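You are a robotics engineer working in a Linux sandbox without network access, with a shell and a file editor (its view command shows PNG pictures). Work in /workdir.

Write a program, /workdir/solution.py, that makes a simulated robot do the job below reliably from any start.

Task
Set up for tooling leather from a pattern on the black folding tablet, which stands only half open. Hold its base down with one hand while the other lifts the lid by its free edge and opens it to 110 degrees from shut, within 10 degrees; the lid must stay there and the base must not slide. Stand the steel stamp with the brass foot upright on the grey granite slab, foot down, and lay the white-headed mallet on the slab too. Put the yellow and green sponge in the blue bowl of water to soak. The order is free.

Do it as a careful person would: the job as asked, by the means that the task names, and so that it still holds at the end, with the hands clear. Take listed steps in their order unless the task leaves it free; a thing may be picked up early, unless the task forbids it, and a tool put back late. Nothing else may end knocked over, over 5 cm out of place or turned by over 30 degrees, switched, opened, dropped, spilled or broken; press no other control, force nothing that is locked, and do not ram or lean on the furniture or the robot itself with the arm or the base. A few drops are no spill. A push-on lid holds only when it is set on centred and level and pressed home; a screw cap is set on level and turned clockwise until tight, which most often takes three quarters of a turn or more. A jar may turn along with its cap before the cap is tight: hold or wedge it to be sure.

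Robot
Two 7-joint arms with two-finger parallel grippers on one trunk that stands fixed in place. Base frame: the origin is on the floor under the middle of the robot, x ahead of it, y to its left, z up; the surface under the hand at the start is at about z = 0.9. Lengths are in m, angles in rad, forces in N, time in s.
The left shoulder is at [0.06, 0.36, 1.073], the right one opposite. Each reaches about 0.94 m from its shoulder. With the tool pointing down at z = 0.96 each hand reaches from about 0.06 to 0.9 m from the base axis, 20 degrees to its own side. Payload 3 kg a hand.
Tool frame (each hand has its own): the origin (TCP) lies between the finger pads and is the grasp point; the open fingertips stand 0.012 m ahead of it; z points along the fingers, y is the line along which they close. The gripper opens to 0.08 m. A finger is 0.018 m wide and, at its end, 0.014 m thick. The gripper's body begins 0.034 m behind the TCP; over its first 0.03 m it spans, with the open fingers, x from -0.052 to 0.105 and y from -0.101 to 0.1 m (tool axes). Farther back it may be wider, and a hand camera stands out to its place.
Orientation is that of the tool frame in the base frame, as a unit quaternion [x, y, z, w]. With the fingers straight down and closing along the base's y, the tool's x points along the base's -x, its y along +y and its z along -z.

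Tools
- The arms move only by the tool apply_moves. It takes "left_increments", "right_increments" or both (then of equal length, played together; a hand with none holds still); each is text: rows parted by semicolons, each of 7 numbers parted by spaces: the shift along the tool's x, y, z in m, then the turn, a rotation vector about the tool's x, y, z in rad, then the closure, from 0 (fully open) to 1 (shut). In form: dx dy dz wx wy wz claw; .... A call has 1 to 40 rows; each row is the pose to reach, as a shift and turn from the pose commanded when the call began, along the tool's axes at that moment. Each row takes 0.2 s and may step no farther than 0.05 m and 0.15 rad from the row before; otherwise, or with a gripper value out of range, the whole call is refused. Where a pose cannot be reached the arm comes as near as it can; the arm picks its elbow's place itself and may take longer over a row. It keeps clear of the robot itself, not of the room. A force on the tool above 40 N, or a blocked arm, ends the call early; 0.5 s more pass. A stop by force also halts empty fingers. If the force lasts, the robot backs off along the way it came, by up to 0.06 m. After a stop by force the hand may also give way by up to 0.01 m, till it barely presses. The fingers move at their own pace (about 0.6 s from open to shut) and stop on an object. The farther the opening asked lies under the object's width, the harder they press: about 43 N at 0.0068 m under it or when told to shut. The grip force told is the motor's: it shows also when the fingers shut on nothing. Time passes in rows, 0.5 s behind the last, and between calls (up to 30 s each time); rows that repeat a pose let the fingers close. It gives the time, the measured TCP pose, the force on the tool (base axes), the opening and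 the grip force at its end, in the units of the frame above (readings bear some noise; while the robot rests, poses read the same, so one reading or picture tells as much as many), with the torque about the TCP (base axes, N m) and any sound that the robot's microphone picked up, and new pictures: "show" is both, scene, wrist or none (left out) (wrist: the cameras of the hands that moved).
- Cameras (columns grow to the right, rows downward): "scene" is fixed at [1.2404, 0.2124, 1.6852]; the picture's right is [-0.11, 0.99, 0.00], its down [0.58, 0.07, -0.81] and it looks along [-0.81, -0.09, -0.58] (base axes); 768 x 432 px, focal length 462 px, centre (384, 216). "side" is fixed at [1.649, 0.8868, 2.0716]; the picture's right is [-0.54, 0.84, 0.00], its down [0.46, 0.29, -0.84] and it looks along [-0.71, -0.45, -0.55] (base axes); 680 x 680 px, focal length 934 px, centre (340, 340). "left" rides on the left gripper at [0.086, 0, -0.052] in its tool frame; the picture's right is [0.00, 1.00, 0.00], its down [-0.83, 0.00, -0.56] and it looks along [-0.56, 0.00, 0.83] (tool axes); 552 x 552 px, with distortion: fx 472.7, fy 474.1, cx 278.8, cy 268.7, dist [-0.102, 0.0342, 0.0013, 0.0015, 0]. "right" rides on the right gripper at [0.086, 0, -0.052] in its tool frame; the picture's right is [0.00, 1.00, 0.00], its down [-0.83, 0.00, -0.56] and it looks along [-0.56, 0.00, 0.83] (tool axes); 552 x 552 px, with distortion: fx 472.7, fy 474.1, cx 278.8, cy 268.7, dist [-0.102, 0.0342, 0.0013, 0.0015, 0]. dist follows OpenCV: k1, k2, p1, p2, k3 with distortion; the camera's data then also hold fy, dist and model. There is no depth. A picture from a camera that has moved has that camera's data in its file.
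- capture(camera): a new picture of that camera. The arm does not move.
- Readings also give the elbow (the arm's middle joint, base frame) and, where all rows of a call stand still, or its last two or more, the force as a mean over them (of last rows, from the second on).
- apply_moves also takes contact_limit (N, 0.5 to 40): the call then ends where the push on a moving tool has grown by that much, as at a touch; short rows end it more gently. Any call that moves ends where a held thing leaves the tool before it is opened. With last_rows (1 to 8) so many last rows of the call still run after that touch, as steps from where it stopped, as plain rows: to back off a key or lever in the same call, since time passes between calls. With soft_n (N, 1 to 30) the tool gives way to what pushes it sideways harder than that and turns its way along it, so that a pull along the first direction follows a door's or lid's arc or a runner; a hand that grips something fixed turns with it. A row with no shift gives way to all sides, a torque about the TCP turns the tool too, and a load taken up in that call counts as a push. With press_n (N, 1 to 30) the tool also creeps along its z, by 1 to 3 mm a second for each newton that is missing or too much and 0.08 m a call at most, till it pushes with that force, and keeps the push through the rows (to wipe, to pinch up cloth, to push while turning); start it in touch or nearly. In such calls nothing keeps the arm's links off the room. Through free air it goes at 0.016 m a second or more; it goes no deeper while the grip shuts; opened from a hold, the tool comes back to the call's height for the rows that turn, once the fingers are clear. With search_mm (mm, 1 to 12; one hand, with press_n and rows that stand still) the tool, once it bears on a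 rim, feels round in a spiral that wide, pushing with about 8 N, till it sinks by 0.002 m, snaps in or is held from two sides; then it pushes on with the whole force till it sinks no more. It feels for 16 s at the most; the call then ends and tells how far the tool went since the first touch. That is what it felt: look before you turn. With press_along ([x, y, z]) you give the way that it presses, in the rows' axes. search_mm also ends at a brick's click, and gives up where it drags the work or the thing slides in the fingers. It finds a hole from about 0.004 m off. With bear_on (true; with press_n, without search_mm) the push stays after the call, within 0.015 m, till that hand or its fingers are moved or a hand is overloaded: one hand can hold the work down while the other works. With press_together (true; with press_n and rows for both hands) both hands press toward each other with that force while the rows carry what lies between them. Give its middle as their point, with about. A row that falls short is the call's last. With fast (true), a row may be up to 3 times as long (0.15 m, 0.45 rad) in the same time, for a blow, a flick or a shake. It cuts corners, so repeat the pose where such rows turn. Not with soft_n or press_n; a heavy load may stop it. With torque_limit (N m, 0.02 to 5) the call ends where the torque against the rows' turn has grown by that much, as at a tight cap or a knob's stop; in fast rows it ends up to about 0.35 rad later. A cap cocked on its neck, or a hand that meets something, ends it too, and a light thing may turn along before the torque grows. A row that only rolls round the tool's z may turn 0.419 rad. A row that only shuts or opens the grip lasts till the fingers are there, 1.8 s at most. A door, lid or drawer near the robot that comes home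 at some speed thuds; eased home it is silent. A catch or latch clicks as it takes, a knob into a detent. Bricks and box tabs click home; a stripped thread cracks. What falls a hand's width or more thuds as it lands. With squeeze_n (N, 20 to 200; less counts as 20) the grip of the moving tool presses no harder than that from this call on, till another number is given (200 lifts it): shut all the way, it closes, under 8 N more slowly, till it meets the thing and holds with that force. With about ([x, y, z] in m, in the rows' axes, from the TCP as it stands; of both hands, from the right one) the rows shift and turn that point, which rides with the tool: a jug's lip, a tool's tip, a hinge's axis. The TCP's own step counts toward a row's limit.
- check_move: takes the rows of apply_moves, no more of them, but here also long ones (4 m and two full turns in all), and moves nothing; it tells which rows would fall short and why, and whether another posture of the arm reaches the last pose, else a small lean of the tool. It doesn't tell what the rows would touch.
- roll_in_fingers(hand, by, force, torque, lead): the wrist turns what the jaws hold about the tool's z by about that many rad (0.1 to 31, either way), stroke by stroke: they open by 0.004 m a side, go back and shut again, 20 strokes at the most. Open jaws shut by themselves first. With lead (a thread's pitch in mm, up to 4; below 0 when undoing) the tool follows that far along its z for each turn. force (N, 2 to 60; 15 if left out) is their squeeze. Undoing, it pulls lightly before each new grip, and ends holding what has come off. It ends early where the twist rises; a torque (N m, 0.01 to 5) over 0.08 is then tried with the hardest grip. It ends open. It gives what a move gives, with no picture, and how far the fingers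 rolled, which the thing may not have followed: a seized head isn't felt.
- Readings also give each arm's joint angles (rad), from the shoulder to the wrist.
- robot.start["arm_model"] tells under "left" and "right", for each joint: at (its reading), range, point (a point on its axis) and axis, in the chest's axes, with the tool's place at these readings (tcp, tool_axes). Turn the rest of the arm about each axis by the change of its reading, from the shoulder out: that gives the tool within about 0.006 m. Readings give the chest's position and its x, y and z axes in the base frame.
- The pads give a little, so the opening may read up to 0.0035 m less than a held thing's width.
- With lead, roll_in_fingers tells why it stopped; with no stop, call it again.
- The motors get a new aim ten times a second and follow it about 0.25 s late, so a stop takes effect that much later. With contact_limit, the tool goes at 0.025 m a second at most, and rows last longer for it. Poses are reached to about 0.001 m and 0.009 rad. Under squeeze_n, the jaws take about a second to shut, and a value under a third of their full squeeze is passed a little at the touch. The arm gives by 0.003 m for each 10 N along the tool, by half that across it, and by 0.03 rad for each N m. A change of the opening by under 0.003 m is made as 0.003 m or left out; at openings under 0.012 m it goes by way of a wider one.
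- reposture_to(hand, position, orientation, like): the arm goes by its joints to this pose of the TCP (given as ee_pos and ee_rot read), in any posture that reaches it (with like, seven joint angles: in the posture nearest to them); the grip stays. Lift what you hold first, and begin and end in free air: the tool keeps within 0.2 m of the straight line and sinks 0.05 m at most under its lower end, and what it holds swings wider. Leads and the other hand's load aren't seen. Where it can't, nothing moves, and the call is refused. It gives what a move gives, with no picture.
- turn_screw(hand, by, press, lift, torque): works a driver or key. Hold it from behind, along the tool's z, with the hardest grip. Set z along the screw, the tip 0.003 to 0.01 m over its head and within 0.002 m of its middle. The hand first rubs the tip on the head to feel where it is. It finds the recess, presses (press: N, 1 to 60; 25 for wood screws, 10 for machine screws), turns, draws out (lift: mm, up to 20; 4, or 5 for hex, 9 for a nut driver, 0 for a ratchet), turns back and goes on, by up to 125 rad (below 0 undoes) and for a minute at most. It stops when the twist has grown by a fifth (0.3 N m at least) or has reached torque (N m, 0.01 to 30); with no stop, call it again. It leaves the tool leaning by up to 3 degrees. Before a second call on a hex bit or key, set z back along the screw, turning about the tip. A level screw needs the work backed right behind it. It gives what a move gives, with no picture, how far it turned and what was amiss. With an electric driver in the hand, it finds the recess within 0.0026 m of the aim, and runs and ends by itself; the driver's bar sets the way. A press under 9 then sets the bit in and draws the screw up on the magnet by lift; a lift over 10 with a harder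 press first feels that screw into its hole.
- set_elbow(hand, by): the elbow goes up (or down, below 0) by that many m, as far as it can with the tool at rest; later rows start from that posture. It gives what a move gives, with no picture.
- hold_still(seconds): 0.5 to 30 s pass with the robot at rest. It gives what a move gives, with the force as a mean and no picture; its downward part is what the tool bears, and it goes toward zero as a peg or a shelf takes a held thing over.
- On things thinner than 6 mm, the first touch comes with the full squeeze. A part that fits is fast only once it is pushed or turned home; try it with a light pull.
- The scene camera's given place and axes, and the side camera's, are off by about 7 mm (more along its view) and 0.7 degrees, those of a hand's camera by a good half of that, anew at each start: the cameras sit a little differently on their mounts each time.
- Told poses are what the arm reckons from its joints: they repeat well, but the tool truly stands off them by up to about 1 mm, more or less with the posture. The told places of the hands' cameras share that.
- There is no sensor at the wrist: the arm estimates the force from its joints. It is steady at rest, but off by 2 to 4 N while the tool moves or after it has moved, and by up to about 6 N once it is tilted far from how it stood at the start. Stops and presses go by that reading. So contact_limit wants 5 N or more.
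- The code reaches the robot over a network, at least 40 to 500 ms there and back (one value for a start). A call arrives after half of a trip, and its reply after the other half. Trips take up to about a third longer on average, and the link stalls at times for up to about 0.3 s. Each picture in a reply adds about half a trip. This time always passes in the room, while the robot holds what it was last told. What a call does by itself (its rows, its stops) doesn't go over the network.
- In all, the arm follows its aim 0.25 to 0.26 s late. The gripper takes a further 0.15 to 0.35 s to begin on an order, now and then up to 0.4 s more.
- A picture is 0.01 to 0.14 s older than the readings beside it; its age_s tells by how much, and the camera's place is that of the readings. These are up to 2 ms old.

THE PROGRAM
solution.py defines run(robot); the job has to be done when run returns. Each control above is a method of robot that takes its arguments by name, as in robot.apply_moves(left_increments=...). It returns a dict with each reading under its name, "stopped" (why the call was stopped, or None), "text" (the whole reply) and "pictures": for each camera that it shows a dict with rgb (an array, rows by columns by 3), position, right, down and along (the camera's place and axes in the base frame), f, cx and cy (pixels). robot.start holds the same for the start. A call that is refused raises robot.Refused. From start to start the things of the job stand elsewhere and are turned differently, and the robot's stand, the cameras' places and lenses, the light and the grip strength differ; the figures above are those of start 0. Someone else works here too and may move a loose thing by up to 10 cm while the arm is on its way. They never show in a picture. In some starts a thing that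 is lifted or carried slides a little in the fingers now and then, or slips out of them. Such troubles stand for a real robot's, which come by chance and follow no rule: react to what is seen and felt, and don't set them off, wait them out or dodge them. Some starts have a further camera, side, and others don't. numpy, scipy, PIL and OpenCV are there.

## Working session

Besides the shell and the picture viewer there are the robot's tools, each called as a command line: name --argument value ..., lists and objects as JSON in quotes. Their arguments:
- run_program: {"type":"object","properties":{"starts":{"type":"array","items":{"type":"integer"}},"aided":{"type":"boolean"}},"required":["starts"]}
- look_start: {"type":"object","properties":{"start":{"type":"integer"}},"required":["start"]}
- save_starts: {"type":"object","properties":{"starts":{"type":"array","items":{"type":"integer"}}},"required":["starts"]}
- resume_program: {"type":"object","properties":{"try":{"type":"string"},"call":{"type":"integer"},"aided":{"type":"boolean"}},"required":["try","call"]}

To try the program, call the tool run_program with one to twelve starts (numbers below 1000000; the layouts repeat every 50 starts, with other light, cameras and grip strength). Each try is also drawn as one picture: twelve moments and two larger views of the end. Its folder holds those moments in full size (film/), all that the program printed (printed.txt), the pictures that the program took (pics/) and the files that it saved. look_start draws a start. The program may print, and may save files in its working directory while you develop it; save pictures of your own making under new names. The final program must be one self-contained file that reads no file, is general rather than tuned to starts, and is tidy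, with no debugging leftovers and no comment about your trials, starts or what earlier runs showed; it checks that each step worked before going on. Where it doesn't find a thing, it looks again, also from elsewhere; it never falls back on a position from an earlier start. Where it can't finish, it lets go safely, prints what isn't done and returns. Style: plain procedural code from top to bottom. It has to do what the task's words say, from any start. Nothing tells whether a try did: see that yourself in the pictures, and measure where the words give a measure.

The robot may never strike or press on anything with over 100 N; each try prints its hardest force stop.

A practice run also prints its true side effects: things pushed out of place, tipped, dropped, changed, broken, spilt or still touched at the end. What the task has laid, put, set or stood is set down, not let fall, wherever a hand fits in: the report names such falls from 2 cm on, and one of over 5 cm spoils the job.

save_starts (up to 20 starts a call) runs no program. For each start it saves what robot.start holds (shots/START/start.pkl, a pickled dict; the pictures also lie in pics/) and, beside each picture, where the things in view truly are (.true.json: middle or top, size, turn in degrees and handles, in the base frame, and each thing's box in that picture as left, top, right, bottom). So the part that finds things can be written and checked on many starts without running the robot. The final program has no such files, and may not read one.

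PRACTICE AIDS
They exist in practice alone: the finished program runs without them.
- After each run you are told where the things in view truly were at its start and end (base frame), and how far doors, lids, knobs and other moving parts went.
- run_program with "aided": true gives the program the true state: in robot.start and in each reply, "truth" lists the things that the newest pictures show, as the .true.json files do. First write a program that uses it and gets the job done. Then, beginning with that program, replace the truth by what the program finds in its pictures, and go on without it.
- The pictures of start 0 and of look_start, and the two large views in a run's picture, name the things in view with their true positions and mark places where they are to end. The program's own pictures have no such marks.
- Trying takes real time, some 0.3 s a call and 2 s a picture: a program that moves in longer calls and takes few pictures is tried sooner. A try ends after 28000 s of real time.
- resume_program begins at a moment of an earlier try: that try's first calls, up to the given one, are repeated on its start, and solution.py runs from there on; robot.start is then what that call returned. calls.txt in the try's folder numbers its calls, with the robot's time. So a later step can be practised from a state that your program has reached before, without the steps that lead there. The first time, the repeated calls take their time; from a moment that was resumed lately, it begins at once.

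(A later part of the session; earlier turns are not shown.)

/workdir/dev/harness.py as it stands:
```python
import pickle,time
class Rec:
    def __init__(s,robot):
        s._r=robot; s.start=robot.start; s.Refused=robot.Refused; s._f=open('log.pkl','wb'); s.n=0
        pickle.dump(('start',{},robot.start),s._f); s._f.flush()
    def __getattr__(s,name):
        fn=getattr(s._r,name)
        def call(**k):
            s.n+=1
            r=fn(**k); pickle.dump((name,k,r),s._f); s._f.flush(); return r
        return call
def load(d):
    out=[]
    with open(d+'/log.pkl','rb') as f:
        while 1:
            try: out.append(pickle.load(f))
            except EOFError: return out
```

```bash
cd /workdir/dev/src; cat 50_moves.py 70_tablet.py 80_job.py
```

```text
# ---------------------------------------------------------------- moving

FULL_OPENING = 0.08
PARKED_JOINTS = [0.1, -0.63, -0.35, 2.02, -0.2, 1.71, -0.22]


def path_poses(aims, pace):
    """Poses, one per row, along straight legs between aims; slower at the corners."""
    rows = []
    for one, other in zip(aims[:-1], aims[1:]):
        change = other - one
        count = int(1.4 * max(np.linalg.norm(change[:3]) / 0.046, np.linalg.norm(change[3:]) / 0.14) / pace) + 1
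        shares = np.arange(1, count + 1) / count
        rows += [one + change * share for share in shares - 0.4 * np.sin(2 * np.pi * shares) / (2 * np.pi)]
    return aim_poses(np.array(rows))


def row_text(cell, hand, poses):
    steps = np.linalg.inv(tool_pose(cell["reading"], hand)) @ poses
    rows = np.c_[steps[:, :3, 3], Rotation.from_matrix(steps[:, :3, :3]).as_rotvec(),
                 np.full(len(steps), 1 - cell["opening"][hand] / FULL_OPENING)]
    return "; ".join(" ".join(f"{value:.5f}" for value in row) for row in rows)


def play(cell, rows, **options):
    """Run through rows of poses (by hand).  Gives the reason if the robot stopped early."""
    count = max(len(poses) for poses in rows.values())
    calls = -(-count // 22)
    for part_of in np.array_split(np.arange(count), calls):
        texts = {hand + "_increments": row_text(cell, hand, poses[np.minimum(part_of, len(poses) - 1)])
                 for hand, poses in rows.items()}
        cell["reading"] = cell["robot"].apply_moves(**texts, **options)
        if cell["reading"]["stopped"]:
            return cell["reading"]["stopped"]
    return None


def follow(cell, hand, aims, pace=1.0, **options):
    """Move a hand through aims; anything but arriving is an error."""
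    stopped = play(cell, {hand: path_poses([aim_now(cell, hand), *aims], pace)}, **options)
    miss = np.linalg.inv(aim_poses(aims[-1])) @ tool_pose(cell["reading"], hand)
    if stopped or np.linalg.norm(miss[:3, 3]) > 0.012 or np.trace(miss[:3, :3]) < 2.996:
        raise RuntimeError(f"the {hand} hand did not arrive: {stopped or 'it fell short'}")


def feel_down(cell, hand, expected, beyond):
    """Lower a hand gently, to beyond under the expected height at the most.  Tells whether it met something.

    A touch that comes early is tried again, since the force reading is rough.
    """
    for _ in range(4):
        start = aim_now(cell, hand)
        depth = max(start[2] - expected + beyond, 0.002)
        rows = aim_poses(raised(start, -np.linspace(0, depth, int(depth / 0.002) + 2)[1:]))
        touched = play(cell, {hand: rows}, contact_limit=6) is not None
        height = aim_now(cell, hand)[2]
        if not touched or height < expected + 0.003 or height > start[2] - 0.0015:
            break
    return touched


def set_opening(cell, hand, opening, **options):
    cell["opening"][hand] = opening
    play(cell, {hand: np.array([tool_pose(cell["reading"], hand)] * 3)}, **options)
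    return cell["reading"][hand + "_gripper_width"]


def within_reach(cell, hand, aims):
    """Aims drawn in toward the shoulder where the arm would be stretched."""
    out = backed(aims, 0.207)[..., :3] - cell["arms"][hand]["points"][0]
    level = np.linalg.norm(out[..., :2], axis=-1, keepdims=True)
    limit = 0.088 + np.sqrt(np.maximum(0.68 ** 2 - out[..., 2:] ** 2, 0.01))
    result = np.array(aims, float)
    result[..., :2] -= out[..., :2] / level * np.maximum(level - limit, 0)
    return result


def plan_travel(cell, hand, goal):
    """The best way for an empty hand to an aim, over whatever stands there: its cost and its aims."""
    start = aim_now(cell, hand)
    paths = []
    for leave, arrive in [(0, 0)] + [(a, b) for a in (0, 1.12, 1.24, 1.34) for b in (1.12, 1.24, 1.34)] + [(1.24, 0)]:
        for back in (0, 0.08):
            corners = [aim if z <= aim[2] else within_reach(cell, hand, raised(backed(aim, back), z - aim[2] - back))
                       for aim, z in ((start, leave), (goal, arrive))]
            paths.append([start, *corners, goal])
    paths = np.array(paths)
    costs = rehearse(cell, hand, paths, cell["opening"][hand], room=0.06, under_way=True)[0]
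    costs += 0.5 * np.linalg.norm(np.diff(paths[..., :3], axis=1), axis=2).sum(axis=1)
    return costs.min(), paths[np.argmin(costs), 1:]


def travel(cell, hand, goal):
    cost, aims = plan_travel(cell, hand, goal)
    if not np.isfinite(cost):
        raise RuntimeError(f"the {hand} hand has no clear way")
    follow(cell, hand, aims)


def posture(hand, x, y, z, yaw=0, tilt=0):
    """An aim given for the left hand (mirrored for the right) with yaw and backward tilt in degrees."""
    yaw, tilt = SIDE[hand] * np.radians(yaw), np.radians(tilt)
    return np.array([x, SIDE[hand] * y, z, -tilt * np.sin(yaw), tilt * np.cos(yaw), yaw])


def park(cell, hand):
    """Take an empty hand high up to its own side, with the elbow in its usual place."""
    goal = posture(hand, 0.38, 0.52, 1.3)
    if np.abs(aim_now(cell, hand) - goal).max() > 0.05:
        travel(cell, hand, goal)
    if np.abs(joints_now(cell, hand) - PARKED_JOINTS).max() > 0.2:
        cell["reading"] = cell["robot"].reposture_to(hand=hand, position=goal[:3].tolist(), orientation=[0, 1, 0, 0],
                                                     like=PARKED_JOINTS)
    cell["opening"][hand] = FULL_OPENING


def nearest_hand(cell, name):
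    spot = cell["things"][name]["pose"][:3, 3]
    return min(HANDS, key=lambda hand: np.linalg.norm(spot - cell["arms"][hand]["points"][0]))


# ---------------------------------------------------------------- looking

# Postures for the survey: each hand runs through them, the right one half a round behind.
SURVEY = [(0.36, 0.45, 1.36, 0, 21), (0.46, 0.55, 1.325, -70, 2), (0.58, 0.42, 1.275, 0, 20),
          (0.55, 0.12, 1.275, 0, 18), (0.5, 0.23, 1.33, 80, 2), (0.33, 0.1, 1.37, 0, 20)]
SURVEY_ORDER = {"left": (0, 1, 2, 3, 4, 5), "right": (5, 3, 4, 0, 1, 2)}

# The least score of a fit: for a thing that is searched for, and for each thing where it is expected.
GOOD_FIT = 0.55
FAIR_FIT = {"tablet": 0.65, "slab": 0.5, "bowl": 0.5, "sponge": 0.5, "mallet": 0.45, "stamp": 0.35}


def snapshot(cell, hand):
    cell["reading"] = cell["robot"].hold_still(seconds=0.5)
    return told_view({**cell["reading"], "pictures": cell["robot"].capture(camera=hand)["pictures"]}, hand)


def look(cell, hand):
    return finish_view(snapshot(cell, hand), cell["cameras"][hand])


def sweep(cell, shift):
    """Pictures from both hands high above the whole work area."""
    views = []
    for stations in zip(*SURVEY_ORDER.values()):
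        play(cell, {hand: path_poses([aim_now(cell, hand), posture(hand, *SURVEY[k]) + [*shift, 0, 0, 0, 0]], 1.0)
                    for hand, k in zip(HANDS, stations)})
        views += [snapshot(cell, hand) for hand in HANDS]
    return views


def survey(cell):
    """Calibrate the cameras and find the things, sweeping again from elsewhere for any that is missing."""
    raw = [told_view(cell["reading"], hand) for hand in HANDS if hand in cell["reading"]["pictures"]]
    for shift in ((0, 0), (-0.07, 0.05), (0.04, -0.06)):
        raw += sweep(cell, shift)
        cell["cameras"] = calibrate(raw)
        if cell["cameras"] is None:
            continue
        views = [finish_view(view, cell["cameras"][view["hand"]]) for view in raw]
        fits = [search(views, name) for name in PARTS]
        cell["things"] = {fit["name"]: fit for fit in fits if fit["score"] > GOOD_FIT}
        if cell["things"]:
            cell["clutter"] = map_clutter(views, cell["things"])
        if len(cell["things"]) == len(PARTS):
            return


def shift_of(one, other):
    """How far the farthest spot of a thing lies from its surface in another fit."""
    return max(distance_to(other, place(pose, piece["points"])).max() for pose, piece in solids(one))


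def is_over(cell, spot, name):
    return name in cell["things"] and distance_to(cell["things"][name], np.array([*spot[:2], TABLE_Z + 0.01])) < 0


def settled(cell, name):
    """A thing come to rest straight below where it is, the way it would rest most readily."""
    pose = cell["things"][name]["pose"]
    spot = pose[:3, 3]
    floor = SLAB_TOP if is_over(cell, spot, "slab") else TABLE_Z + SPONGE_SEAT * is_over(cell, spot, "bowl")
    rest = max(RESTS[name], key=lambda rest: abs(rest[2, :3] @ pose[2, :3]))
    turn = pose[:3, :3] @ rest[:3, :3].T
    yaw = np.arctan2(turn[1, 0] - turn[0, 1], turn[0, 0] + turn[1, 1])
    return {"name": name, "pose": frame((*spot[:2], floor), Z * yaw) @ rest}


def sponge_soaks(cell, views):
    """Whether the middle of the bowl shows the tan that the sponge takes on in the water."""
    if "bowl" not in cell["things"]:
        return False
    centre = cell["things"]["bowl"]["pose"][:3, 3]
    patch = centre + np.array([[[x, y, 0.055] for x in np.linspace(-0.02, 0.02, 9)] for y in np.linspace(-0.02, 0.02, 9)])
    if colour_map(views, "soaked", patch).mean() < 0.45:
        return False
    cell["things"]["sponge"] = {"name": "sponge", "pose": frame(centre + SPONGE_SEAT * Z) @ RESTS["sponge"][0], "wet": True}
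    return True


def confirm(cell, views, name):
    """Fit a thing anew where it is believed to be.  Tells whether it is there."""
    thing = cell["things"][name]
    if name == "sponge" and is_over(cell, thing["pose"][:3, 3], "bowl") and sponge_soaks(cell, views):
        return True
    fit = refine(views, thing, on_a_top(thing), (0.014, 0.01, 0.007, 0.004, 0.002, 0.002))
    if fit["score"] > FAIR_FIT[name]:
        cell["things"][name] = fit
    return fit["score"] > FAIR_FIT[name]


def views_of(cell, hand, point):
    """Pictures of a spot from up to three sides."""
    out = point - cell["arms"][hand]["points"][0]
    views = []
    for yaw in np.arctan2(out[1], out[0]) + np.radians([0, 60, -60, 30, -30]) * SIDE[hand]:
        aim = within_reach(cell, hand, np.array([point[0] - 0.12 * np.cos(yaw), point[1] - 0.12 * np.sin(yaw), 1.25, 0, 0, yaw]))
        if len(views) < 3 and np.isfinite(plan_travel(cell, hand, aim)[0]):
            travel(cell, hand, aim)
            views.append(look(cell, hand))
    return views


def overview(cell):
    """Pictures of the whole table, from a start with both hands parked."""
    for hand in HANDS:
        park(cell, hand)
    return [finish_view(view, cell["cameras"][view["hand"]]) for view in sweep(cell, (0, 0))]


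def find_in(cell, views, name, near=None):
    """Search pictures for a thing in any way that it may have come to rest.  Tells whether it was found."""
    if name == "sponge" and sponge_soaks(cell, views):
        return True
    floors = {"mallet": (SLAB_TOP,), "stamp": (SLAB_TOP,), "sponge": (SLAB_TOP, TABLE_Z + SPONGE_SEAT)}
    lids = np.radians([60, 75, 90, 105, 120]) if name == "tablet" else (None,)
    fit = search(views, name, range(len(RESTS[name])), (TABLE_Z, *floors.get(name, ())), near, lids)
    if fit["score"] > GOOD_FIT:
        cell["things"][name] = fit
    return fit["score"] > GOOD_FIT


def find_again(cell, name, hand):
    """Look for a thing that is not where it was: first around there, then all over the table."""
    spot = cell["things"][name]["pose"][:3, 3]
    views = views_of(cell, hand, spot)
    if not (views and find_in(cell, views, name, (spot, 0.25))) and not find_in(cell, overview(cell), name):
        raise RuntimeError(f"the {name} is not to be seen")


# ---------------------------------------------------------------- the tablet

LID_GOAL = np.radians(110)
LID_OPENING = 0.05
PALM_REST = np.array([0.089, 0.104, 0.012])


def lid_grasps():
    """Tool poses on the lid's free edge, in the lid's frame, and what speaks against each."""
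    options = [(along, flip, lean) for along in (-0.08, -0.04, 0, 0.04, 0.08) for flip in (0, np.pi)
               for lean in np.radians([-18, -9, 0, 9, 18])]
    square = frame(turn=-Y * np.pi / 2) @ frame(turn=Z * np.pi / 2)
    poses = [frame((LID_LENGTH - 0.007, along, 0), Z * lean) @ square @ frame(turn=Z * flip) for along, flip, lean in options]
    return np.array(poses), np.array([120 * along ** 2 + 3 * lean ** 2 for along, _, lean in options])


def palm_presses():
    """Tool poses with the shut fingertips on a bare corner of the palm rest, in the tablet's frame."""
    poses, costs = [], []
    for side in (-1, 1):
        leans = [(0, 0)] + [(tilt, toward) for tilt in np.radians([15, 30]) for toward in np.radians([-45, 0, 45, 90, 135])]
        for tilt, toward in leans:
            outward = np.array([np.cos(toward), side * np.sin(toward), 0])
            for yaw in np.radians(np.arange(0, 360, 30)):
                pose = aim_poses(np.array([0, 0, 0, *(tilt * np.cross(Z, outward))[:2], yaw]))
                tips = place(pose, np.array([[x, y, 0.012] for x in (-0.008, 0.008) for y in (-0.012, 0.012)]))
                low = tips[np.argmin(tips[:, 2])] if tilt else tips.mean(axis=0)
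                pose[:3, 3] = PALM_REST * [1, side, 1] - [*(low + tips.mean(axis=0))[:2] / 2, low[2]]
                poses.append(pose)
                costs.append(2.5 * tilt ** 2)
    return np.array(poses), np.array(costs)


def with_lid(cell, angle):
    return dict(cell, things={**cell["things"], "tablet": dict(cell["things"]["tablet"], lid=angle)})


def plan_opening(cell):
    """A way to open the lid (another one after trouble): cost, the lid's hand, its grasp, the other hand's press."""
    tablet = cell["things"]["tablet"]
    grips, grip_costs = lid_grasps()
    presses, press_costs = palm_presses()
    plans = []
    for hand in HANDS:
        holder = OTHER[hand]
        aims = aims_for(cell, holder, tablet["pose"] @ presses)
        holding, trail = rehearse(cell, holder, np.stack([backed(aims, 0.07), aims], axis=1), 0.0,
                                  touched=("tablet",))
        holding += press_costs
        stances = best_few(holding, 120)
        if not len(stances):
            continue
        holder_bulk = arm_bulk(cell["arms"][holder], trail[stances, -1])
        lifting, swept = grip_costs.copy(), []
        for angle in np.linspace(tablet["lid"], LID_GOAL + 0.04, 4):
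            aims = aims_for(cell, hand, tablet["pose"] @ lid_frame(angle) @ grips)
            costs, trail = rehearse(with_lid(cell, angle), hand, np.stack([backed(aims, 0.06), aims], axis=1),
                                    LID_OPENING)
            lifting += costs / 2
            swept += [trail[:, 0], trail[:, -1]]
        swept = np.stack(swept, axis=1)
        lifting[np.abs(np.diff(swept, axis=1)).max(axis=(1, 2)) > 1.5] = np.inf
        for k in best_few(lifting, 25):
            gap = gap_between(holder_bulk, arm_bulk(cell["arms"][hand], swept[k]))
            costs = np.where(gap > 0.02, lifting[k] + holding[stances] + 4 * ramp(gap, 0.09, 0.0) ** 2, np.inf)
            plans.append((costs.min(), hand, grips[k], presses[stances[np.argmin(costs)]]))
    plans = sorted((plan for plan in plans if np.isfinite(plan[0])), key=lambda plan: plan[0])
    return plans[min(cell["troubles"]["tablet"] ** 2, len(plans) - 1)] if plans else (np.inf,)


def hold_base(cell, holder, press):
    """Set the shut fingertips on the palm rest and keep pressing."""
    aim = aims_for(cell, holder, cell["things"]["tablet"]["pose"] @ press)
    follow(cell, holder, [raised(aim, 0.012)], 0.25)
    if not feel_down(cell, holder, aim[2], 0.008):
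        raise RuntimeError("the tablet's base was not felt")
    tool = tool_pose(cell["reading"], holder)
    play(cell, {holder: np.array([tool] * 8)}, press_n=25, press_along=(-tool[2, :3]).round(4).tolist(), bear_on=True)


def swing_lid(cell, hand, grip):
    """Pinch the lid's free edge and lead it round the hinge."""
    tablet = cell["things"]["tablet"]
    follow(cell, hand, [aims_for(cell, hand, tablet["pose"] @ lid_frame(tablet["lid"]) @ grip)], 0.2, contact_limit=10)
    set_opening(cell, hand, 0.0, squeeze_n=20)
    try:
        cell["reading"] = cell["robot"].hold_still(seconds=0.6)
        if not 0.003 < cell["reading"][hand + "_gripper_width"] < 0.02:
            raise RuntimeError("the fingers missed the lid")
        on_lid = np.linalg.inv(tablet["pose"] @ lid_frame(tablet["lid"])) @ tool_pose(cell["reading"], hand)
        angles = np.linspace(tablet["lid"], LID_GOAL, int(abs(LID_GOAL - tablet["lid"]) / 0.03) + 2)[1:]
        stopped = play(cell, {hand: np.array([tablet["pose"] @ lid_frame(angle) @ on_lid for angle in angles])})
        edge = place(np.linalg.inv(tablet["pose"]), tool_pose(cell["reading"], hand)[None, :3, 3])[0] - HINGE
        tablet["lid"] = np.arctan2(edge[2], edge[0])
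        if stopped:
            raise RuntimeError(f"the lid did not swing freely: {stopped}")
    finally:
        set_opening(cell, hand, LID_OPENING)


def open_lid(cell, plan):
    """Hold the base down with one hand and swing the lid open with the other."""
    hand, grip, press = plan
    holder = OTHER[hand]
    planned = cell["things"]["tablet"]
    cell["opening"].update({holder: 0.0, hand: LID_OPENING})
    travel(cell, holder, backed(aims_for(cell, holder, planned["pose"] @ press), 0.07))
    travel(cell, hand, backed(aims_for(cell, hand, planned["pose"] @ lid_frame(planned["lid"]) @ grip), 0.06))
    views = [look(cell, each) for each in HANDS]
    if not confirm(cell, views, "tablet") or shift_of(cell["things"]["tablet"], planned) > 0.015:
        raise RuntimeError("the tablet is no longer where it was")
    hold_base(cell, holder, press)
    swing_lid(cell, hand, grip)
    for each in (hand, holder):
        follow(cell, each, [backed(aim_now(cell, each), 0.06)], 0.4)


# ---------------------------------------------------------------- the job

STEPS = {"mallet": "the mallet is not on the slab", "stamp": "the stamp does not stand on the slab",
         "sponge": "the sponge is not in the bowl", "tablet": "the tablet is not open to 110 degrees"}
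MOST_TROUBLES = 6


def is_known(cell, name):
    return name in cell["things"] and GOAL.get(name, name) in cell["things"]


def is_done(cell, name):
    if not is_known(cell, name) or {name, GOAL.get(name)} & cell["doubts"]:
        return False
    thing = cell["things"][name]
    pose = thing["pose"]
    if name == "tablet":
        return abs(thing["lid"] - LID_GOAL) < np.radians(5)
    if name == "sponge":
        return thing.get("wet", False)
    return slab_margin(cell, name, pose) > 0.005 and pose[2, 3] > SLAB_TOP - 0.01 and (name == "mallet" or pose[2, 2] > 0.95)


def next_step(cell):
    """The first step still to do that has room enough, or else the least cramped: its name and plan."""
    best = (np.inf, None, None)
    for name in sorted(STEPS, key=lambda name: cell["troubles"][name] // 3):
        if is_known(cell, name) and not is_done(cell, name) and cell["troubles"][name] < MOST_TROUBLES and best[0] > 5:
            cost, *plan = plan_opening(cell) if name == "tablet" else choose_transfer(cell, name)
            best = min(best, (cost, name, plan), key=lambda step: step[0])
    return best[1:]


def get_clear(cell):
    """Set down whatever is held, draw the hands back from what is near them and park them."""
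    if cell["held"]:
        put_aside(cell)
    by_height = sorted(HANDS, key=lambda hand: -aim_now(cell, hand)[2])
    for hand in by_height:
        if gap_to_things(cell, aim_now(cell, hand)[:3]) < 0.04:
            follow(cell, hand, [backed(aim_now(cell, hand), 0.06)], 0.3)
    for hand in by_height:
        park(cell, hand)


def inspect(cell):
    """Look at every thing afresh; any that is not where it was is in doubt."""
    views = overview(cell)
    for name in PARTS:
        if name not in cell["things"]:
            find_in(cell, views, name)
        elif not confirm(cell, views, name):
            cell["doubts"].add(name)


def run(robot):
    cell = {"robot": robot, "reading": robot.start, "things": {}, "doubts": set(), "held": None,
            "arms": {hand: read_arm(robot.start, hand) for hand in HANDS},
            "opening": dict.fromkeys(HANDS, FULL_OPENING),
            "relays": dict.fromkeys(GOAL, 0), "troubles": dict.fromkeys([*PARTS, None], 0)}
    survey(cell)
    inspected = False
    for _ in range(35 if cell["things"] else 0):
        name = None
        try:
            get_clear(cell)
            doubts = [name for name in PARTS if name in cell["doubts"] and cell["troubles"][name] < MOST_TROUBLES]
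            if doubts:
                name = doubts[0]
                find_again(cell, name, nearest_hand(cell, name))
                cell["doubts"].remove(name)
                continue
            name, plan = next_step(cell)
            if name is None and inspected:
                break
            inspected = name is None
            if name is None:
                inspect(cell)
            elif name == "tablet":
                open_lid(cell, plan)
            else:
                transfer(cell, name, plan)
        except (RuntimeError, robot.Refused) as trouble:
            print(trouble)
            cell["troubles"][name] += 1
            cell["doubts"] |= {name} - {None}
    for name, complaint in STEPS.items():
        if not is_done(cell, name):
            print("Not done:", complaint)
```

```bash
cd /workdir/dev/src; cat 60_carry.py; cat ../footer.py
```

```text
# ---------------------------------------------------------------- picking and placing

GOAL = {"mallet": "slab", "stamp": "slab", "sponge": "bowl"}
GRIP_OPENING = {"mallet": 0.05, "stamp": 0.06, "sponge": FULL_OPENING}
SQUEEZE = {"mallet": 200, "stamp": 25, "sponge": 20}
HELD_WIDTH = {"mallet": (0.012, 0.03), "stamp": (0.009, 0.021), "sponge": (0.01, 0.07)}
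FIRST_OPENING = {"mallet": 0.04, "stamp": 0.022, "sponge": 0.074}
STAMP_HEIGHT = 0.099
PALM = 0.034                                # how far behind the TCP the gripper's body begins


def tool_frames(point, closing, pitches, rolls=(0,)):
    """Tool poses at a point whose fingers close along a direction, both ways round, leaning by degrees."""
    across = np.cross(closing, -Z)
    across /= np.linalg.norm(across)
    level = frame(point)
    level[:3, :3] = np.stack([across, closing, np.cross(across, closing)], axis=1)
    return [level @ frame(turn=Z * flip) @ frame(turn=X * np.radians(roll)) @ frame(turn=Y * np.radians(pitch))
            for flip in (0, np.pi) for pitch in pitches for roll in rolls]


def grasps(thing):
    """Tool poses that take hold of a thing as it lies, and what speaks against each."""
    pose = thing["pose"]
    centre, (long, wide, tall) = pose[:3, 3], pose[:3, :3].T
    if thing["name"] == "mallet":
        poses = [tool for along in (0.043, 0.058, 0.075) for tool in
                 tool_frames(centre + along * long + 0.002 * Z, wide, (-18, -9, 0, 9, 18), (-20, -10, 0, 10, 20))]
        extra = 25 * (np.linalg.norm(np.array(poses)[:, :3, 3] - centre, axis=1) - 0.043)
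    elif thing["name"] == "sponge":
        closing, half = (wide, SPONGE_HALF[2]) if abs(tall[2]) > 0.7 else (tall, SPONGE_HALF[1])
        poses = tool_frames(centre + (half - 0.003) * Z, closing, (-24, -16, -8, 0, 8, 16, 24), (-8, 0, 8))
        extra = 12 * np.abs(np.array(poses)[:, 2, 1])
    elif tall[2] > 0.7:
        poses, extra = [tool for yaw in np.radians(np.arange(0, 180, 15)) for tool in
                        tool_frames(centre + 0.073 * tall, frame(turn=Z * yaw)[:3, 0], (-24, -12, 0, 12, 24))], 0
    else:
        closing = np.cross(tall, Z) / np.linalg.norm(np.cross(tall, Z))
        poses, extra = tool_frames(centre + 0.07 * tall + 0.004 * Z, closing, np.arange(-40, 41, 8)), 0
    poses = np.array(poses)
    return poses, extra + 3 * np.arccos(np.minimum(-poses[:, 2, 2], 1)) ** 2


def hull_points(name):
    """Points all over a thing's sides, in its own frame."""
    return np.concatenate([place(piece["pose"], share * piece["points"][:24:2] + (1 - share) * piece["points"][24::2])
                           for piece in PARTS[name] for share in np.linspace(0, 1, 2 + int(piece["half"][2] / 0.015))])


def resting_poses(name, spots, yaws):
    return np.array([frame(spot, Z * yaw) @ RESTS[name][0] for spot in spots for yaw in yaws])


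def room_around(cell, name, poses, support):
    """The gap between a thing, if it stood at each pose, and its neighbours."""
    points = place(poses, hull_points(name))
    gap = gap_to_clutter(cell, points)
    for other, thing in cell["things"].items():
        if other not in (name, support):
            gap = np.minimum(gap, distance_to(thing, points))
    return gap.min(axis=1)


def slab_margin(cell, name, poses):
    """How far within the slab's edges a thing bears on it."""
    bearing = {"mallet": [[0, -0.045, 0], [0, 0.045, 0], [0.21, 0, 0]], "stamp": [[0, 0, 0]]}[name]
    local = place(np.linalg.inv(cell["things"]["slab"]["pose"]) @ poses, np.array(bearing, float))
    return (SLAB_HALF - np.abs(local[..., :2])).min(axis=(-1, -2))


def goal_poses(cell, name):
    """Poses in which a thing is where it belongs, and what speaks against each."""
    base = cell["things"][GOAL[name]]["pose"]
    turns = heading(base) + np.radians(np.arange(0, 360, 30))
    if name == "sponge":
        return resting_poses(name, [base[:3, 3] + SPONGE_SEAT * Z], turns), np.zeros(len(turns))
    if name == "mallet":
        spots = [(x, y) for x in (-0.103, 0.103) for y in (-0.04, -0.02, 0, 0.02, 0.04)]
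        turns = heading(base) + np.radians([-20, -10, 0, 10, 20, 160, 170, 180, 190, 200])
    else:
        spots = [(x, y) for x in np.linspace(-0.1, 0.1, 5) for y in (-0.065, 0, 0.065)]
    poses = resting_poses(name, place(base, np.array([[x, y, SLAB_TOP - TABLE_Z] for x, y in spots])), turns)
    room, margin = room_around(cell, name, poses, "slab"), slab_margin(cell, name, poses)
    costs = 2 * ramp(room, 0.07, 0.0) ** 2 + ramp(margin, 0.04, 0.0) ** 2
    if name == "mallet":
        middle = place(poses, np.array([[0.1, 0, 0]]))[:, 0] - base[:3, 3]
        costs -= 10 * np.abs(middle @ base[:3, 1])
    keep = (room > 0.015) & (margin > 0.012)
    return poses[keep], costs[keep]


def relay_poses(cell, name):
    """Poses on bare table that both hands may reach, and what speaks against each."""
    spots = map_points(0.03, TABLE_Z).reshape(-1, 3)
    reach = np.max([np.linalg.norm((spots - arm["points"][0])[:, :2], axis=1) for arm in cell["arms"].values()], axis=0)
    poses = resting_poses(name, spots[reach < 0.78], np.radians(np.arange(0, 360, 30)))
    bare = ndimage.distance_transform_edt(ndimage.binary_closing(cell["clutter"]["bare"], np.ones((3, 3)))) * CLUTTER_CELL
    room = np.minimum(room_around(cell, name, poses, None),
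                      read_map(bare, place(poses, hull_points(name))).min(axis=1))
    detour = sum(np.linalg.norm(poses[:, :3, 3] - cell["things"][end]["pose"][:3, 3], axis=1) for end in (name, GOAL[name]))
    keep = room > 0.012
    return poses[keep], (2 * ramp(room, 0.06, 0.0) ** 2 + detour + 3 * np.abs(poses[:, 1, 3]))[keep]


def best_few(costs, count):
    order = np.argsort(costs)[:count]
    return order[np.isfinite(costs[order])]


def pick_costs(cell, hand, name, tools):
    aims = aims_for(cell, hand, tools)
    paths = np.stack([backed(aims, 0.08), aims, raised(aims, 0.06)], axis=1)
    return rehearse(cell, hand, paths, GRIP_OPENING[name])[0]


def put_costs(cell, hand, name, tools):
    aims = aims_for(cell, hand, tools)
    paths = np.stack([raised(aims, 0.06), aims, backed(aims, 0.06)], axis=1)
    return rehearse(cell, hand, paths, GRIP_OPENING[name], held=name, touched=("bowl",))[0]


def plan_transfer(cell, hand, name, targets):
    """The cheapest grasp with which a hand can set a thing down at one of the targets: cost and grasp."""
    poses, target_costs = targets
    tools, costs = grasps(cell["things"][name])
    costs = costs + pick_costs(cell, hand, name, tools)
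    best = (np.inf, None)
    flips = np.sign(tools[:, :3, 0] @ tools[0, :3, 0])
    for k in [k for flip in (-1, 1) for k in best_few(np.where(flips == flip, costs, np.inf), 5)]:
        if costs[k] + target_costs.min(initial=np.inf) < best[0]:
            grasp = np.linalg.inv(cell["things"][name]["pose"]) @ tools[k]
            total = costs[k] + (target_costs + put_costs(cell, hand, name, poses @ grasp)).min()
            best = min(best, (total, grasp), key=lambda plan: plan[0])
    return best


def relay_targets(cell, name):
    """Places on the table from which the hand nearest to its goal can take a thing on."""
    receiver = nearest_hand(cell, GOAL[name])
    poses, costs = relay_poses(cell, name)
    keep = best_few(costs, 600)
    poses, costs = poses[keep], costs[keep]
    model = {"name": name, "pose": RESTS[name][0]}
    tools, extra = grasps(model)
    away = dict(cell, things={other: thing for other, thing in cell["things"].items() if other != name})
    if len(poses):
        costs = costs + np.min([pick_costs(away, receiver, name, poses @ np.linalg.inv(model["pose"]) @ tools[k])
                                for k in best_few(extra + np.zeros(len(tools)), 2)], axis=0)
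    keep = best_few(costs, 150)
    return poses[keep], costs[keep]


def choose_transfer(cell, name):
    """Which hand takes a thing, how, and whether to the table for a new grip: cost, hand, grasp, relay."""
    goals = goal_poses(cell, name)
    plans = [(*plan_transfer(cell, hand, name, goals), hand, False) for hand in HANDS]
    if min(plan[0] for plan in plans) > 4:
        targets = relay_targets(cell, name)
        for hand in HANDS:
            cost, grasp = plan_transfer(cell, hand, name, targets)
            plans.append((cost + 2 + 3 * cell["relays"][name], grasp, hand, True))
    cost, grasp, hand, relay = min(plans, key=lambda plan: plan[0])
    return cost, hand, grasp, relay


def holds(cell, hand, name):
    low, high = HELD_WIDTH[name]
    return low < cell["reading"][hand + "_gripper_width"] < high and cell["reading"][hand + "_grip_force"] > 2


def close_on(cell, hand, name, seat):
    """Close the fingers as suits a thing.  Tells whether they hold it; if not, they open again."""
    opening = 2 * np.abs(seat[1, :3]) @ SPONGE_HALF - 0.018 if name == "sponge" else 0.0
    set_opening(cell, hand, opening, squeeze_n=SQUEEZE[name])
    cell["reading"] = cell["robot"].hold_still(seconds=0.6)
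    if holds(cell, hand, name):
        return True
    set_opening(cell, hand, GRIP_OPENING[name])
    return False


def pick(cell, hand, name, grasp):
    """Close in on a thing, looking on the way, and grip it."""
    planned = cell["things"][name]
    cell["opening"][hand] = GRIP_OPENING[name]
    travel(cell, hand, backed(aims_for(cell, hand, planned["pose"] @ grasp), 0.08))
    for height in (0.04, 0.0):
        if not confirm(cell, [look(cell, hand)], name) or shift_of(cell["things"][name], planned) > 0.015:
            raise RuntimeError(f"the {name} is no longer where it was")
        follow(cell, hand, [backed(aims_for(cell, hand, cell["things"][name]["pose"] @ grasp), height)], 0.2,
               contact_limit=10)
    seat = np.linalg.inv(grasp)
    if not close_on(cell, hand, name, seat):
        raise RuntimeError(f"the fingers missed the {name}")
    seen, score = seen_in_hand(look(cell, hand), name, seat)
    cell["held"] = {"hand": hand, "name": name, "seat": seat, "seen": seen, "score": score}


def seen_in_hand(view, name, seat):
    """A held thing's pose in the tool frame as the picture shows it, and the score of that fit."""
    freedom = view["tool"], np.array([0.01, 0.001, 0.01, 0, 0.15, 0, 0])
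    fit = refine([view], {"name": name, "pose": view["tool"] @ seat}, freedom, (0.012, 0.008, 0.005, 0.003, 0.002, 0.002))
    return np.linalg.inv(view["tool"]) @ fit["pose"], fit["score"]


def still_held(cell):
    """Keep track of the held thing's place; if it has left the fingers, that is where to look for it."""
    hand, name, seat = (cell["held"][key] for key in ("hand", "name", "seat"))
    cell["things"][name] = {"name": name, "pose": tool_pose(cell["reading"], hand) @ seat}
    if not holds(cell, hand, name):
        cell["held"] = None
        cell["things"][name] = settled(cell, name)
        raise RuntimeError(f"the {name} slipped from the fingers")


def look_in_hand(cell):
    """Follow any sliding of the thing between the fingers.  Gives the view with the thing masked out."""
    held = cell["held"]
    view = look(cell, held["hand"])
    seen, score = seen_in_hand(view, held["name"], held["seen"])
    if score > 0.6 * held["score"]:
        held["seat"], held["seen"] = seen @ np.linalg.inv(held["seen"]) @ held["seat"], seen
    still_held(cell)
    return dict(view, valid=past_things(view, {held["name"]: cell["things"][held["name"]]}))


def move_held(cell, aims, pace):
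    try:
        follow(cell, cell["held"]["hand"], aims, pace)
    finally:
        still_held(cell)


def held_aims(cell, poses):
    """The aims that bring the held thing to poses."""
    return aims_for(cell, cell["held"]["hand"], poses @ np.linalg.inv(cell["held"]["seat"]))


def carry_costs(cell, paths, load):
    """What speaks against carrying a load (points in the tool frame) along each path.

    A path is the better the less of it leads over other things, onto which the load could fall.
    """
    hand, name = cell["held"]["hand"], cell["held"]["name"]
    costs = rehearse(cell, hand, paths, GRIP_OPENING[name], held=name, room=0.04, under_way=True)[0]
    points = place(aim_poses(in_steps(paths, 0.025, 0.15)), load)
    gaps = gap_to_things(cell, points, (name,)).min(axis=2)
    costs += 2 * crowding(gaps, 0.03) + 2 * crowding(gap_to_clutter(cell, points).min(axis=2), 0.03)
    under = points.mean(axis=2) * [1, 1, 0] + Z * (TABLE_Z + 0.005)
    risk = np.min([distance_to(thing, under) for other, thing in cell["things"].items()
                   if other not in (name, "slab", GOAL[name])] + [gap_to_clutter(cell, under)], axis=0)
    off_table = read_map(cell["clutter"]["bare"].astype(float), under) < 0.5
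    costs += 3 * np.mean(ramp(risk, 0.06, 0.0), axis=1) + 2 * np.mean(off_table, axis=1)
    costs += np.linalg.norm(np.diff(paths[..., :3], axis=1), axis=2).sum(axis=1)
    return np.where(keeps(gaps, 0.004, True), costs, np.inf)


def carry_route(cell, goal, arrival):
    """A low and clear way for the held thing from where it is to arrival above an aim: cost and aims."""
    start = aim_now(cell, cell["held"]["hand"])
    along = goal[:2] - start[:2]
    aside = np.array([-along[1], along[0], 0, 0, 0, 0]) / (np.linalg.norm(along) + 1e-6)
    load = place(cell["held"]["seat"], hull_points(cell["held"]["name"]))
    ground = start[2] - place(aim_poses(start), load)[:, 2].min() + TABLE_Z
    swerves = np.array([-0.2, -0.1, -0.04, 0, 0.04, 0.1, 0.2])
    best = (np.inf, None)
    for lift in (0.035, 0.07, 0.13, 0.2, 0.29):
        height = ground + lift
        paths = np.array([[raised(start, max(height - start[2], 0)), start + 0.25 * (goal - start) + first * aside,
                           start + 0.65 * (goal - start) + second * aside, raised(goal, max(height - goal[2], arrival))]
                          for first in swerves for second in swerves])
        paths[:, 1:3, 2] = height, max(height, goal[2] + arrival - 0.02)
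        if 8 * lift < best[0]:
            costs = carry_costs(cell, paths, load) + 8 * lift
            best = min(best, (costs.min(), paths[np.argmin(costs)]), key=lambda route: route[0])
    return best


def carry(cell, targets, arrival):
    """Carry the held thing to arrival above the best of the targets, and give that target."""
    hand, name = cell["held"]["hand"], cell["held"]["name"]
    poses, costs = targets
    routes = []
    if len(poses):
        aims = held_aims(cell, poses)
        costs = costs + put_costs(cell, hand, name, aim_poses(aims)) + 0.15 * np.abs(aims[:, 5] - aim_now(cell, hand)[5])
        for k in best_few(costs, 10):
            if len(routes) < 3:
                cost, route = carry_route(cell, aims[k], arrival)
                routes += [(cost + costs[k], route, poses[k])] if np.isfinite(cost) else []
    if not routes:
        raise RuntimeError(f"there is no clear way for the {name}")
    _, route, target = min(routes, key=lambda option: option[0])
    move_held(cell, route, 0.55)
    return target


def set_down(cell, target):
    """Lower the held thing onto the target until it bears and let go; again, should it cling to a finger."""
    hand, name = cell["held"]["hand"], cell["held"]["name"]
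    for _ in range(3):
        aim = held_aims(cell, target)
        move_held(cell, [raised(aim, aim_now(cell, hand)[2] - aim[2]), raised(aim, 0.02)], 0.25)
        feel_down(cell, hand, aim[2], 0.002 if name == "sponge" else 0.02)
        still_held(cell)
        if let_go(cell):
            return
        look_in_hand(cell)
    raise RuntimeError(f"the {name} clings to the fingers")


def let_go(cell):
    """Open the hand, draw it back and feel between the fingers.  Tells whether the thing stayed behind."""
    hand, name, seat = (cell["held"][key] for key in ("hand", "name", "seat"))
    thing = cell["things"][name] = settled(cell, name)
    set_opening(cell, hand, FIRST_OPENING[name])
    start = aim_now(cell, hand)
    if name == "stamp" and thing["pose"][2, 2] > 0.9:
        # Sliding down the shaft until the palm is just over the cap unhooks the cap from the pads.
        depth = start[2] + PALM - thing["pose"][2, 3] - STAMP_HEIGHT - 0.002
        play(cell, {hand: aim_poses(raised(start, -np.linspace(0, np.clip(depth, 0, 0.02), 6)))})
    else:
        follow(cell, hand, [backed(start, 0.01)], 0.1)
    set_opening(cell, hand, GRIP_OPENING[name])
    follow(cell, hand, [backed(start, 0.06)], 0.25)
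    if not close_on(cell, hand, name, seat):
        cell["held"] = None
    return cell["held"] is None


def transfer(cell, name, plan):
    """Bring a thing to its goal, or to a place on the table where it can be gripped anew."""
    hand, grasp, relay = plan
    in_bowl = name == "sponge" and not relay
    pick(cell, hand, name, grasp)
    move_held(cell, [raised(aim_now(cell, hand), 0.025)], 0.2)
    look_in_hand(cell)
    cell["relays"][name] += relay
    target = carry(cell, relay_targets(cell, name) if relay else goal_poses(cell, name), 0.075 if in_bowl else 0.035)
    view = look_in_hand(cell)
    if in_bowl:
        if not confirm(cell, [view], "bowl"):
            find_again(cell, "bowl", OTHER[hand])
            target = carry(cell, goal_poses(cell, name), 0.075)
        target[:2, 3] = cell["things"]["bowl"]["pose"][:2, 3]
    set_down(cell, target)
    if not confirm(cell, [look(cell, hand)], name):
        find_again(cell, name, hand)


def put_aside(cell):
    """Set the held thing down on the nearest free spot, or failing that where it is."""
    hand, name = cell["held"]["hand"], cell["held"]["name"]
    try:
        poses, costs = relay_poses(cell, name)
        costs = costs + 10 * np.linalg.norm(poses[:, :3, 3] - cell["things"][name]["pose"][:3, 3], axis=1)
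        keep = best_few(costs, 200)
        set_down(cell, carry(cell, (poses[keep], costs[keep]), 0.035))
    except RuntimeError:
        if cell["held"]:
            feel_down(cell, hand, TABLE_Z + 0.015, 0.0)
            let_go(cell)




# ===== DEV FOOTER =====
import sys as _sys, time as _time, pickle as _pickle, traceback as _tb
_sys.path.insert(0, '/workdir/dev')
from harness import Rec as _Rec
_log = None
_cell = {}
def _say(*a):
    print(*a, file=_log, flush=True)
def _fmt(v):
    if isinstance(v, np.ndarray):
        if v.shape == (4, 4): return 'P%s%s' % (v[:3, 3].round(4).tolist(), Rotation.from_matrix(v[:3, :3]).as_rotvec(degrees=True).round(1).tolist())
        return str(v.round(3).tolist()) if v.size <= 7 else 'A%s' % (v.shape,)
        if 'robot' in v: return ''
        if 'name' in v: return '<%s %.2f %s%s>' % (v['name'], v.get('score', -1), _fmt(v['pose']) if 'pose' in v else '', ' L%.1f' % np.degrees(v['lid']) if 'lid' in v else '')
        return '{..}'
    if isinstance(v, (list, tuple)): return '[' + ','.join(_fmt(x) for x in v[:4]) + ']'
    if isinstance(v, float): return '%.4f' % v
    return str(v)
_depth = [0]
def _wrap(name):
    fn = globals()[name]
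    def w(*a, **k):
        if a and isinstance(a[0], dict) and 'robot' in a[0]: _cell['c'] = a[0]
        c = _cell.get('c'); pad = '  ' * _depth[0]
        if name in _BIG: _say(pad + '>%s #%s t=%s' % (name, c['robot'].n, c['reading'].get('time')), *[_fmt(x) for x in a])
        _depth[0] += 1; t = _time.process_time()
        try:
            r = fn(*a, **k)
        except Exception as e:
            _say(pad + '!%s %r' % (name, e)); raise
        finally:
            _depth[0] -= 1
        extra = ''
        if name in ('feel_down', 'set_opening', 'follow'):
            h = a[1]; R = c['reading']; extra = '%s %s F%s w%s g%s' % (h[0], R[h + '_ee_pos'], R[h + '_wrist_force'], R[h + '_gripper_width'], R[h + '_grip_force'])
        if name == 'refine' and _depth[0] and _inq[0]: return r
        if name not in _BIG or name == 'carry': _say(pad + '<%s #%s' % (name, c['robot'].n if c else ''), _fmt(r) if name not in ('look_in_hand',) else '', extra, ('cpu %.1f' % (_time.process_time() - t)) if _time.process_time() - t > 2 else '')
        return r
    if name == 'search':
        def w2(*a, **k):
            _inq[0] = True
            try: return w(*a, **k)
            finally: _inq[0] = False
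        globals()[name] = w2
    else: globals()[name] = w
_inq = [False]
_BIG = [n for n in ('survey', 'transfer', 'pick', 'carry', 'set_down', 'open_lid', 'find_again', 'look_in_hand', 'travel', 'get_clear', 'inspect', 'put_aside', 'hold_base', 'swing_lid', 'let_go') if n in globals()]
for _n in _BIG + [n for n in ('search', 'refine', 'choose_transfer', 'feel_down', 'set_opening', 'follow', 'plan_opening', 'seen_in_hand', 'sponge_soaks', 'close_on') if n in globals()]: _wrap(_n)
_run = run
def run(robot):
    global _log
    _log = open('trace.txt', 'w')
    r = _Rec(robot)
    try:
        _run(r)
    except Exception:
        _say(_tb.format_exc()); print(_tb.format_exc()[-300:])
    finally:
        import resource; _say('rss MB', resource.getrusage(0).ru_maxrss // 1024, 'cpu', _time.process_time())
        c = _cell.get('c')
        if c: _pickle.dump({k: v for k, v in c.items() if k != 'robot'}, open('cell.pkl', 'wb'))
```

```bash
cd /workdir; ls runs | tr '\n' ' '; echo; ls runs/013_start1; cat dev/calls.py; cat dev/show.py; cat dev/tr.sh; cat dev/ed.py; cat dev/harness.py
```

```text
004_start0 005_start0 005_start10 005_start15 005_start17 005_start2 005_start24 005_start27 005_start28 005_start3 005_start33 005_start4 005_start43 006_start0 006_start2 007_start0 007_start17 007_start2 007_start3 008_start10 008_start14 008_start15 008_start2 008_start3 008_start5 008_start6 008_start7 008_start8 008_start9 009_start8 010_start5 011_start8 012_start8 013_start1 013_start11 013_start14 013_start15 013_start2 013_start5 013_start7 013_start8 014_start7 
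calls.txt
cell.pkl
film
film.png
log.pkl
pics
printed.txt
solution.py
trace.txt
# calls.py RUN:START from to : raw calls, compact
from show import *
L=load(rundir(sys.argv[1]))
for n in range(int(sys.argv[2]),min(int(sys.argv[3])+1,len(L))):
    nm,k,r=L[n]
    if nm=='capture': print(n,'cap',k['camera'],[(t['name'][:14],t.get('centre'),t.get('tilt')) for t in r.get('truth',[]) if t['name'] in [NM[x] for x in sys.argv[4:]]]); continue
    hs=[h for h in HANDS if h+'_increments' in k or k.get('hand')==h]
    print(n,nm[:5],r['time'],{a:(b.count(';')+1 if 'incr' in a else b) for a,b in k.items() if a not in('position','orientation','like')},*['%s F%s w%s g%s q%s'%(r[h+'_ee_pos'],r[h+'_wrist_force'],r[h+'_gripper_width'],r[h+'_grip_force'],np.round(r[h+'_joint angles'],2).tolist()) for h in hs],(r['stopped'] or '')[:70])
# show.py RUNDIR call [call...] : overlay the fits of the trace on the pictures taken at these calls (rgb + colour class)
from lib import *
import re,ast
def logview(L,cell,n):
    name,k,r=L[n]
    h=k['camera']; m=n-1
    while 'left_ee_pos' not in L[m][2]: m-=1
    return finish_view(told_view({**L[m][2],'pictures':r['pictures']},h),cell['cameras'][h])
def fits(d):
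    out={}
    for l in open(d+'/trace.txt'):
        m=re.search(r'<(?:refine|search) #(\d+) <(\w+) ([-\d.]+) P(\[.*?\])(\[.*?\])(?: L([\d.]+))?>',l)
        if m:
            t={'name':m[2],'score':float(m[3]),'pose':frame(ast.literal_eval(m[4]),np.radians(ast.literal_eval(m[5])))}
            if m[6]: t['lid']=np.radians(float(m[6]))
            out.setdefault(int(m[1]),[]).append(t)
    return out
def rundir(a):
    r,s=a.split(':'); return '/workdir/runs/%03d_start%s'%(int(r),s)
if __name__=='__main__':
    ims=[]; args=sys.argv[1:]; col=False
    for a in args:
        if a=='-c': col=True; continue
        if ':' in a:
            d=rundir(a); L=load(d); cell=pickle.load(open(d+'/cell.pkl','rb')); F=fits(d); continue
        n=int(a)
        while L[n][0]!='capture': n+=1
        v=logview(L,cell,n); T=F.get(n) or next((F[m] for m in range(n,n+9) if m in F),[])
        im=draw(v,T); cv2.putText(im,'%s %s'%(a,' '.join('%.2f'%t['score'] for t in T)),(5,20),0,0.6,(0,255,255),2); ims.append(im)
        if col and T:
            cs=list(dict.fromkeys(p['colour'] for p in PARTS[T[0]['name']] if p['colour']))
            c=np.zeros_like(im)
            for i,x in enumerate(cs): c[...,[0,1][i%2]]=match(x,v['tones'])*255
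            if len(cs)==1: c[...,1]=c[...,0]
            for t in T:
                for k,s,p,nn in outline(v,t):
                    for q in p: cv2.circle(c,tuple(np.round(q*8).astype(int)),10,(0,0,255),-1,cv2.LINE_AA,3)
            ims.append(c)
    cv2.imwrite('/workdir/dev/m.png',montage(ims,4 if len(ims)>6 or len(ims)==4 else 3,w=400 if len(ims)>6 or len(ims)==4 else 500))
#!/bin/bash
# tr.sh RUN:START [from-call [to-call]] : compact trace
d=$(printf "/workdir/runs/%03d_start%s" ${1%:*} ${1#*:})
python3 - $d ${2:-0} ${3:-9999} <<'P'
import sys,re
n=0
for l in open(sys.argv[1]+'/trace.txt'):
    if l.startswith('Traceback'): break
    m=re.search(r'#(\d+)',l); n=int(m[1]) if m else n
    if int(sys.argv[2])<=n<=int(sys.argv[3]) and '>travel' not in l:
        print(re.sub(r'^( +)',lambda m:' '*(len(m[1])//2),l.rstrip()).replace(', ',',').replace(' None','').replace('RuntimeError','')[:170])
P
def sub(p,*pairs):
    p='/workdir/dev/src/'+p; s=open(p).read()
    for a,b in pairs:
        assert s.count(a)==1,(p,s.count(a),a[:70])
        s=s.replace(a,b)
    open(p,'w').write(s)
def between(p,a,b,new):
    p='/workdir/dev/src/'+p; s=open(p).read()
    i=s.index(a); j=s.index(b,i) if b else len(s)
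    open(p,'w').write(s[:i]+new+s[j:])
import pickle,time
class Rec:
    def __init__(s,robot):
        s._r=robot; s.start=robot.start; s.Refused=robot.Refused; s._f=open('log.pkl','wb'); s.n=0
        pickle.dump(('start',{},robot.start),s._f); s._f.flush()
    def __getattr__(s,name):
        fn=getattr(s._r,name)
        def call(**k):
            s.n+=1
            r=fn(**k); pickle.dump((name,k,r),s._f); s._f.flush(); return r
        return call
def load(d):
    out=[]
    with open(d+'/log.pkl','rb') as f:
        while 1:
            try: out.append(pickle.load(f))
            except EOFError: return out
```

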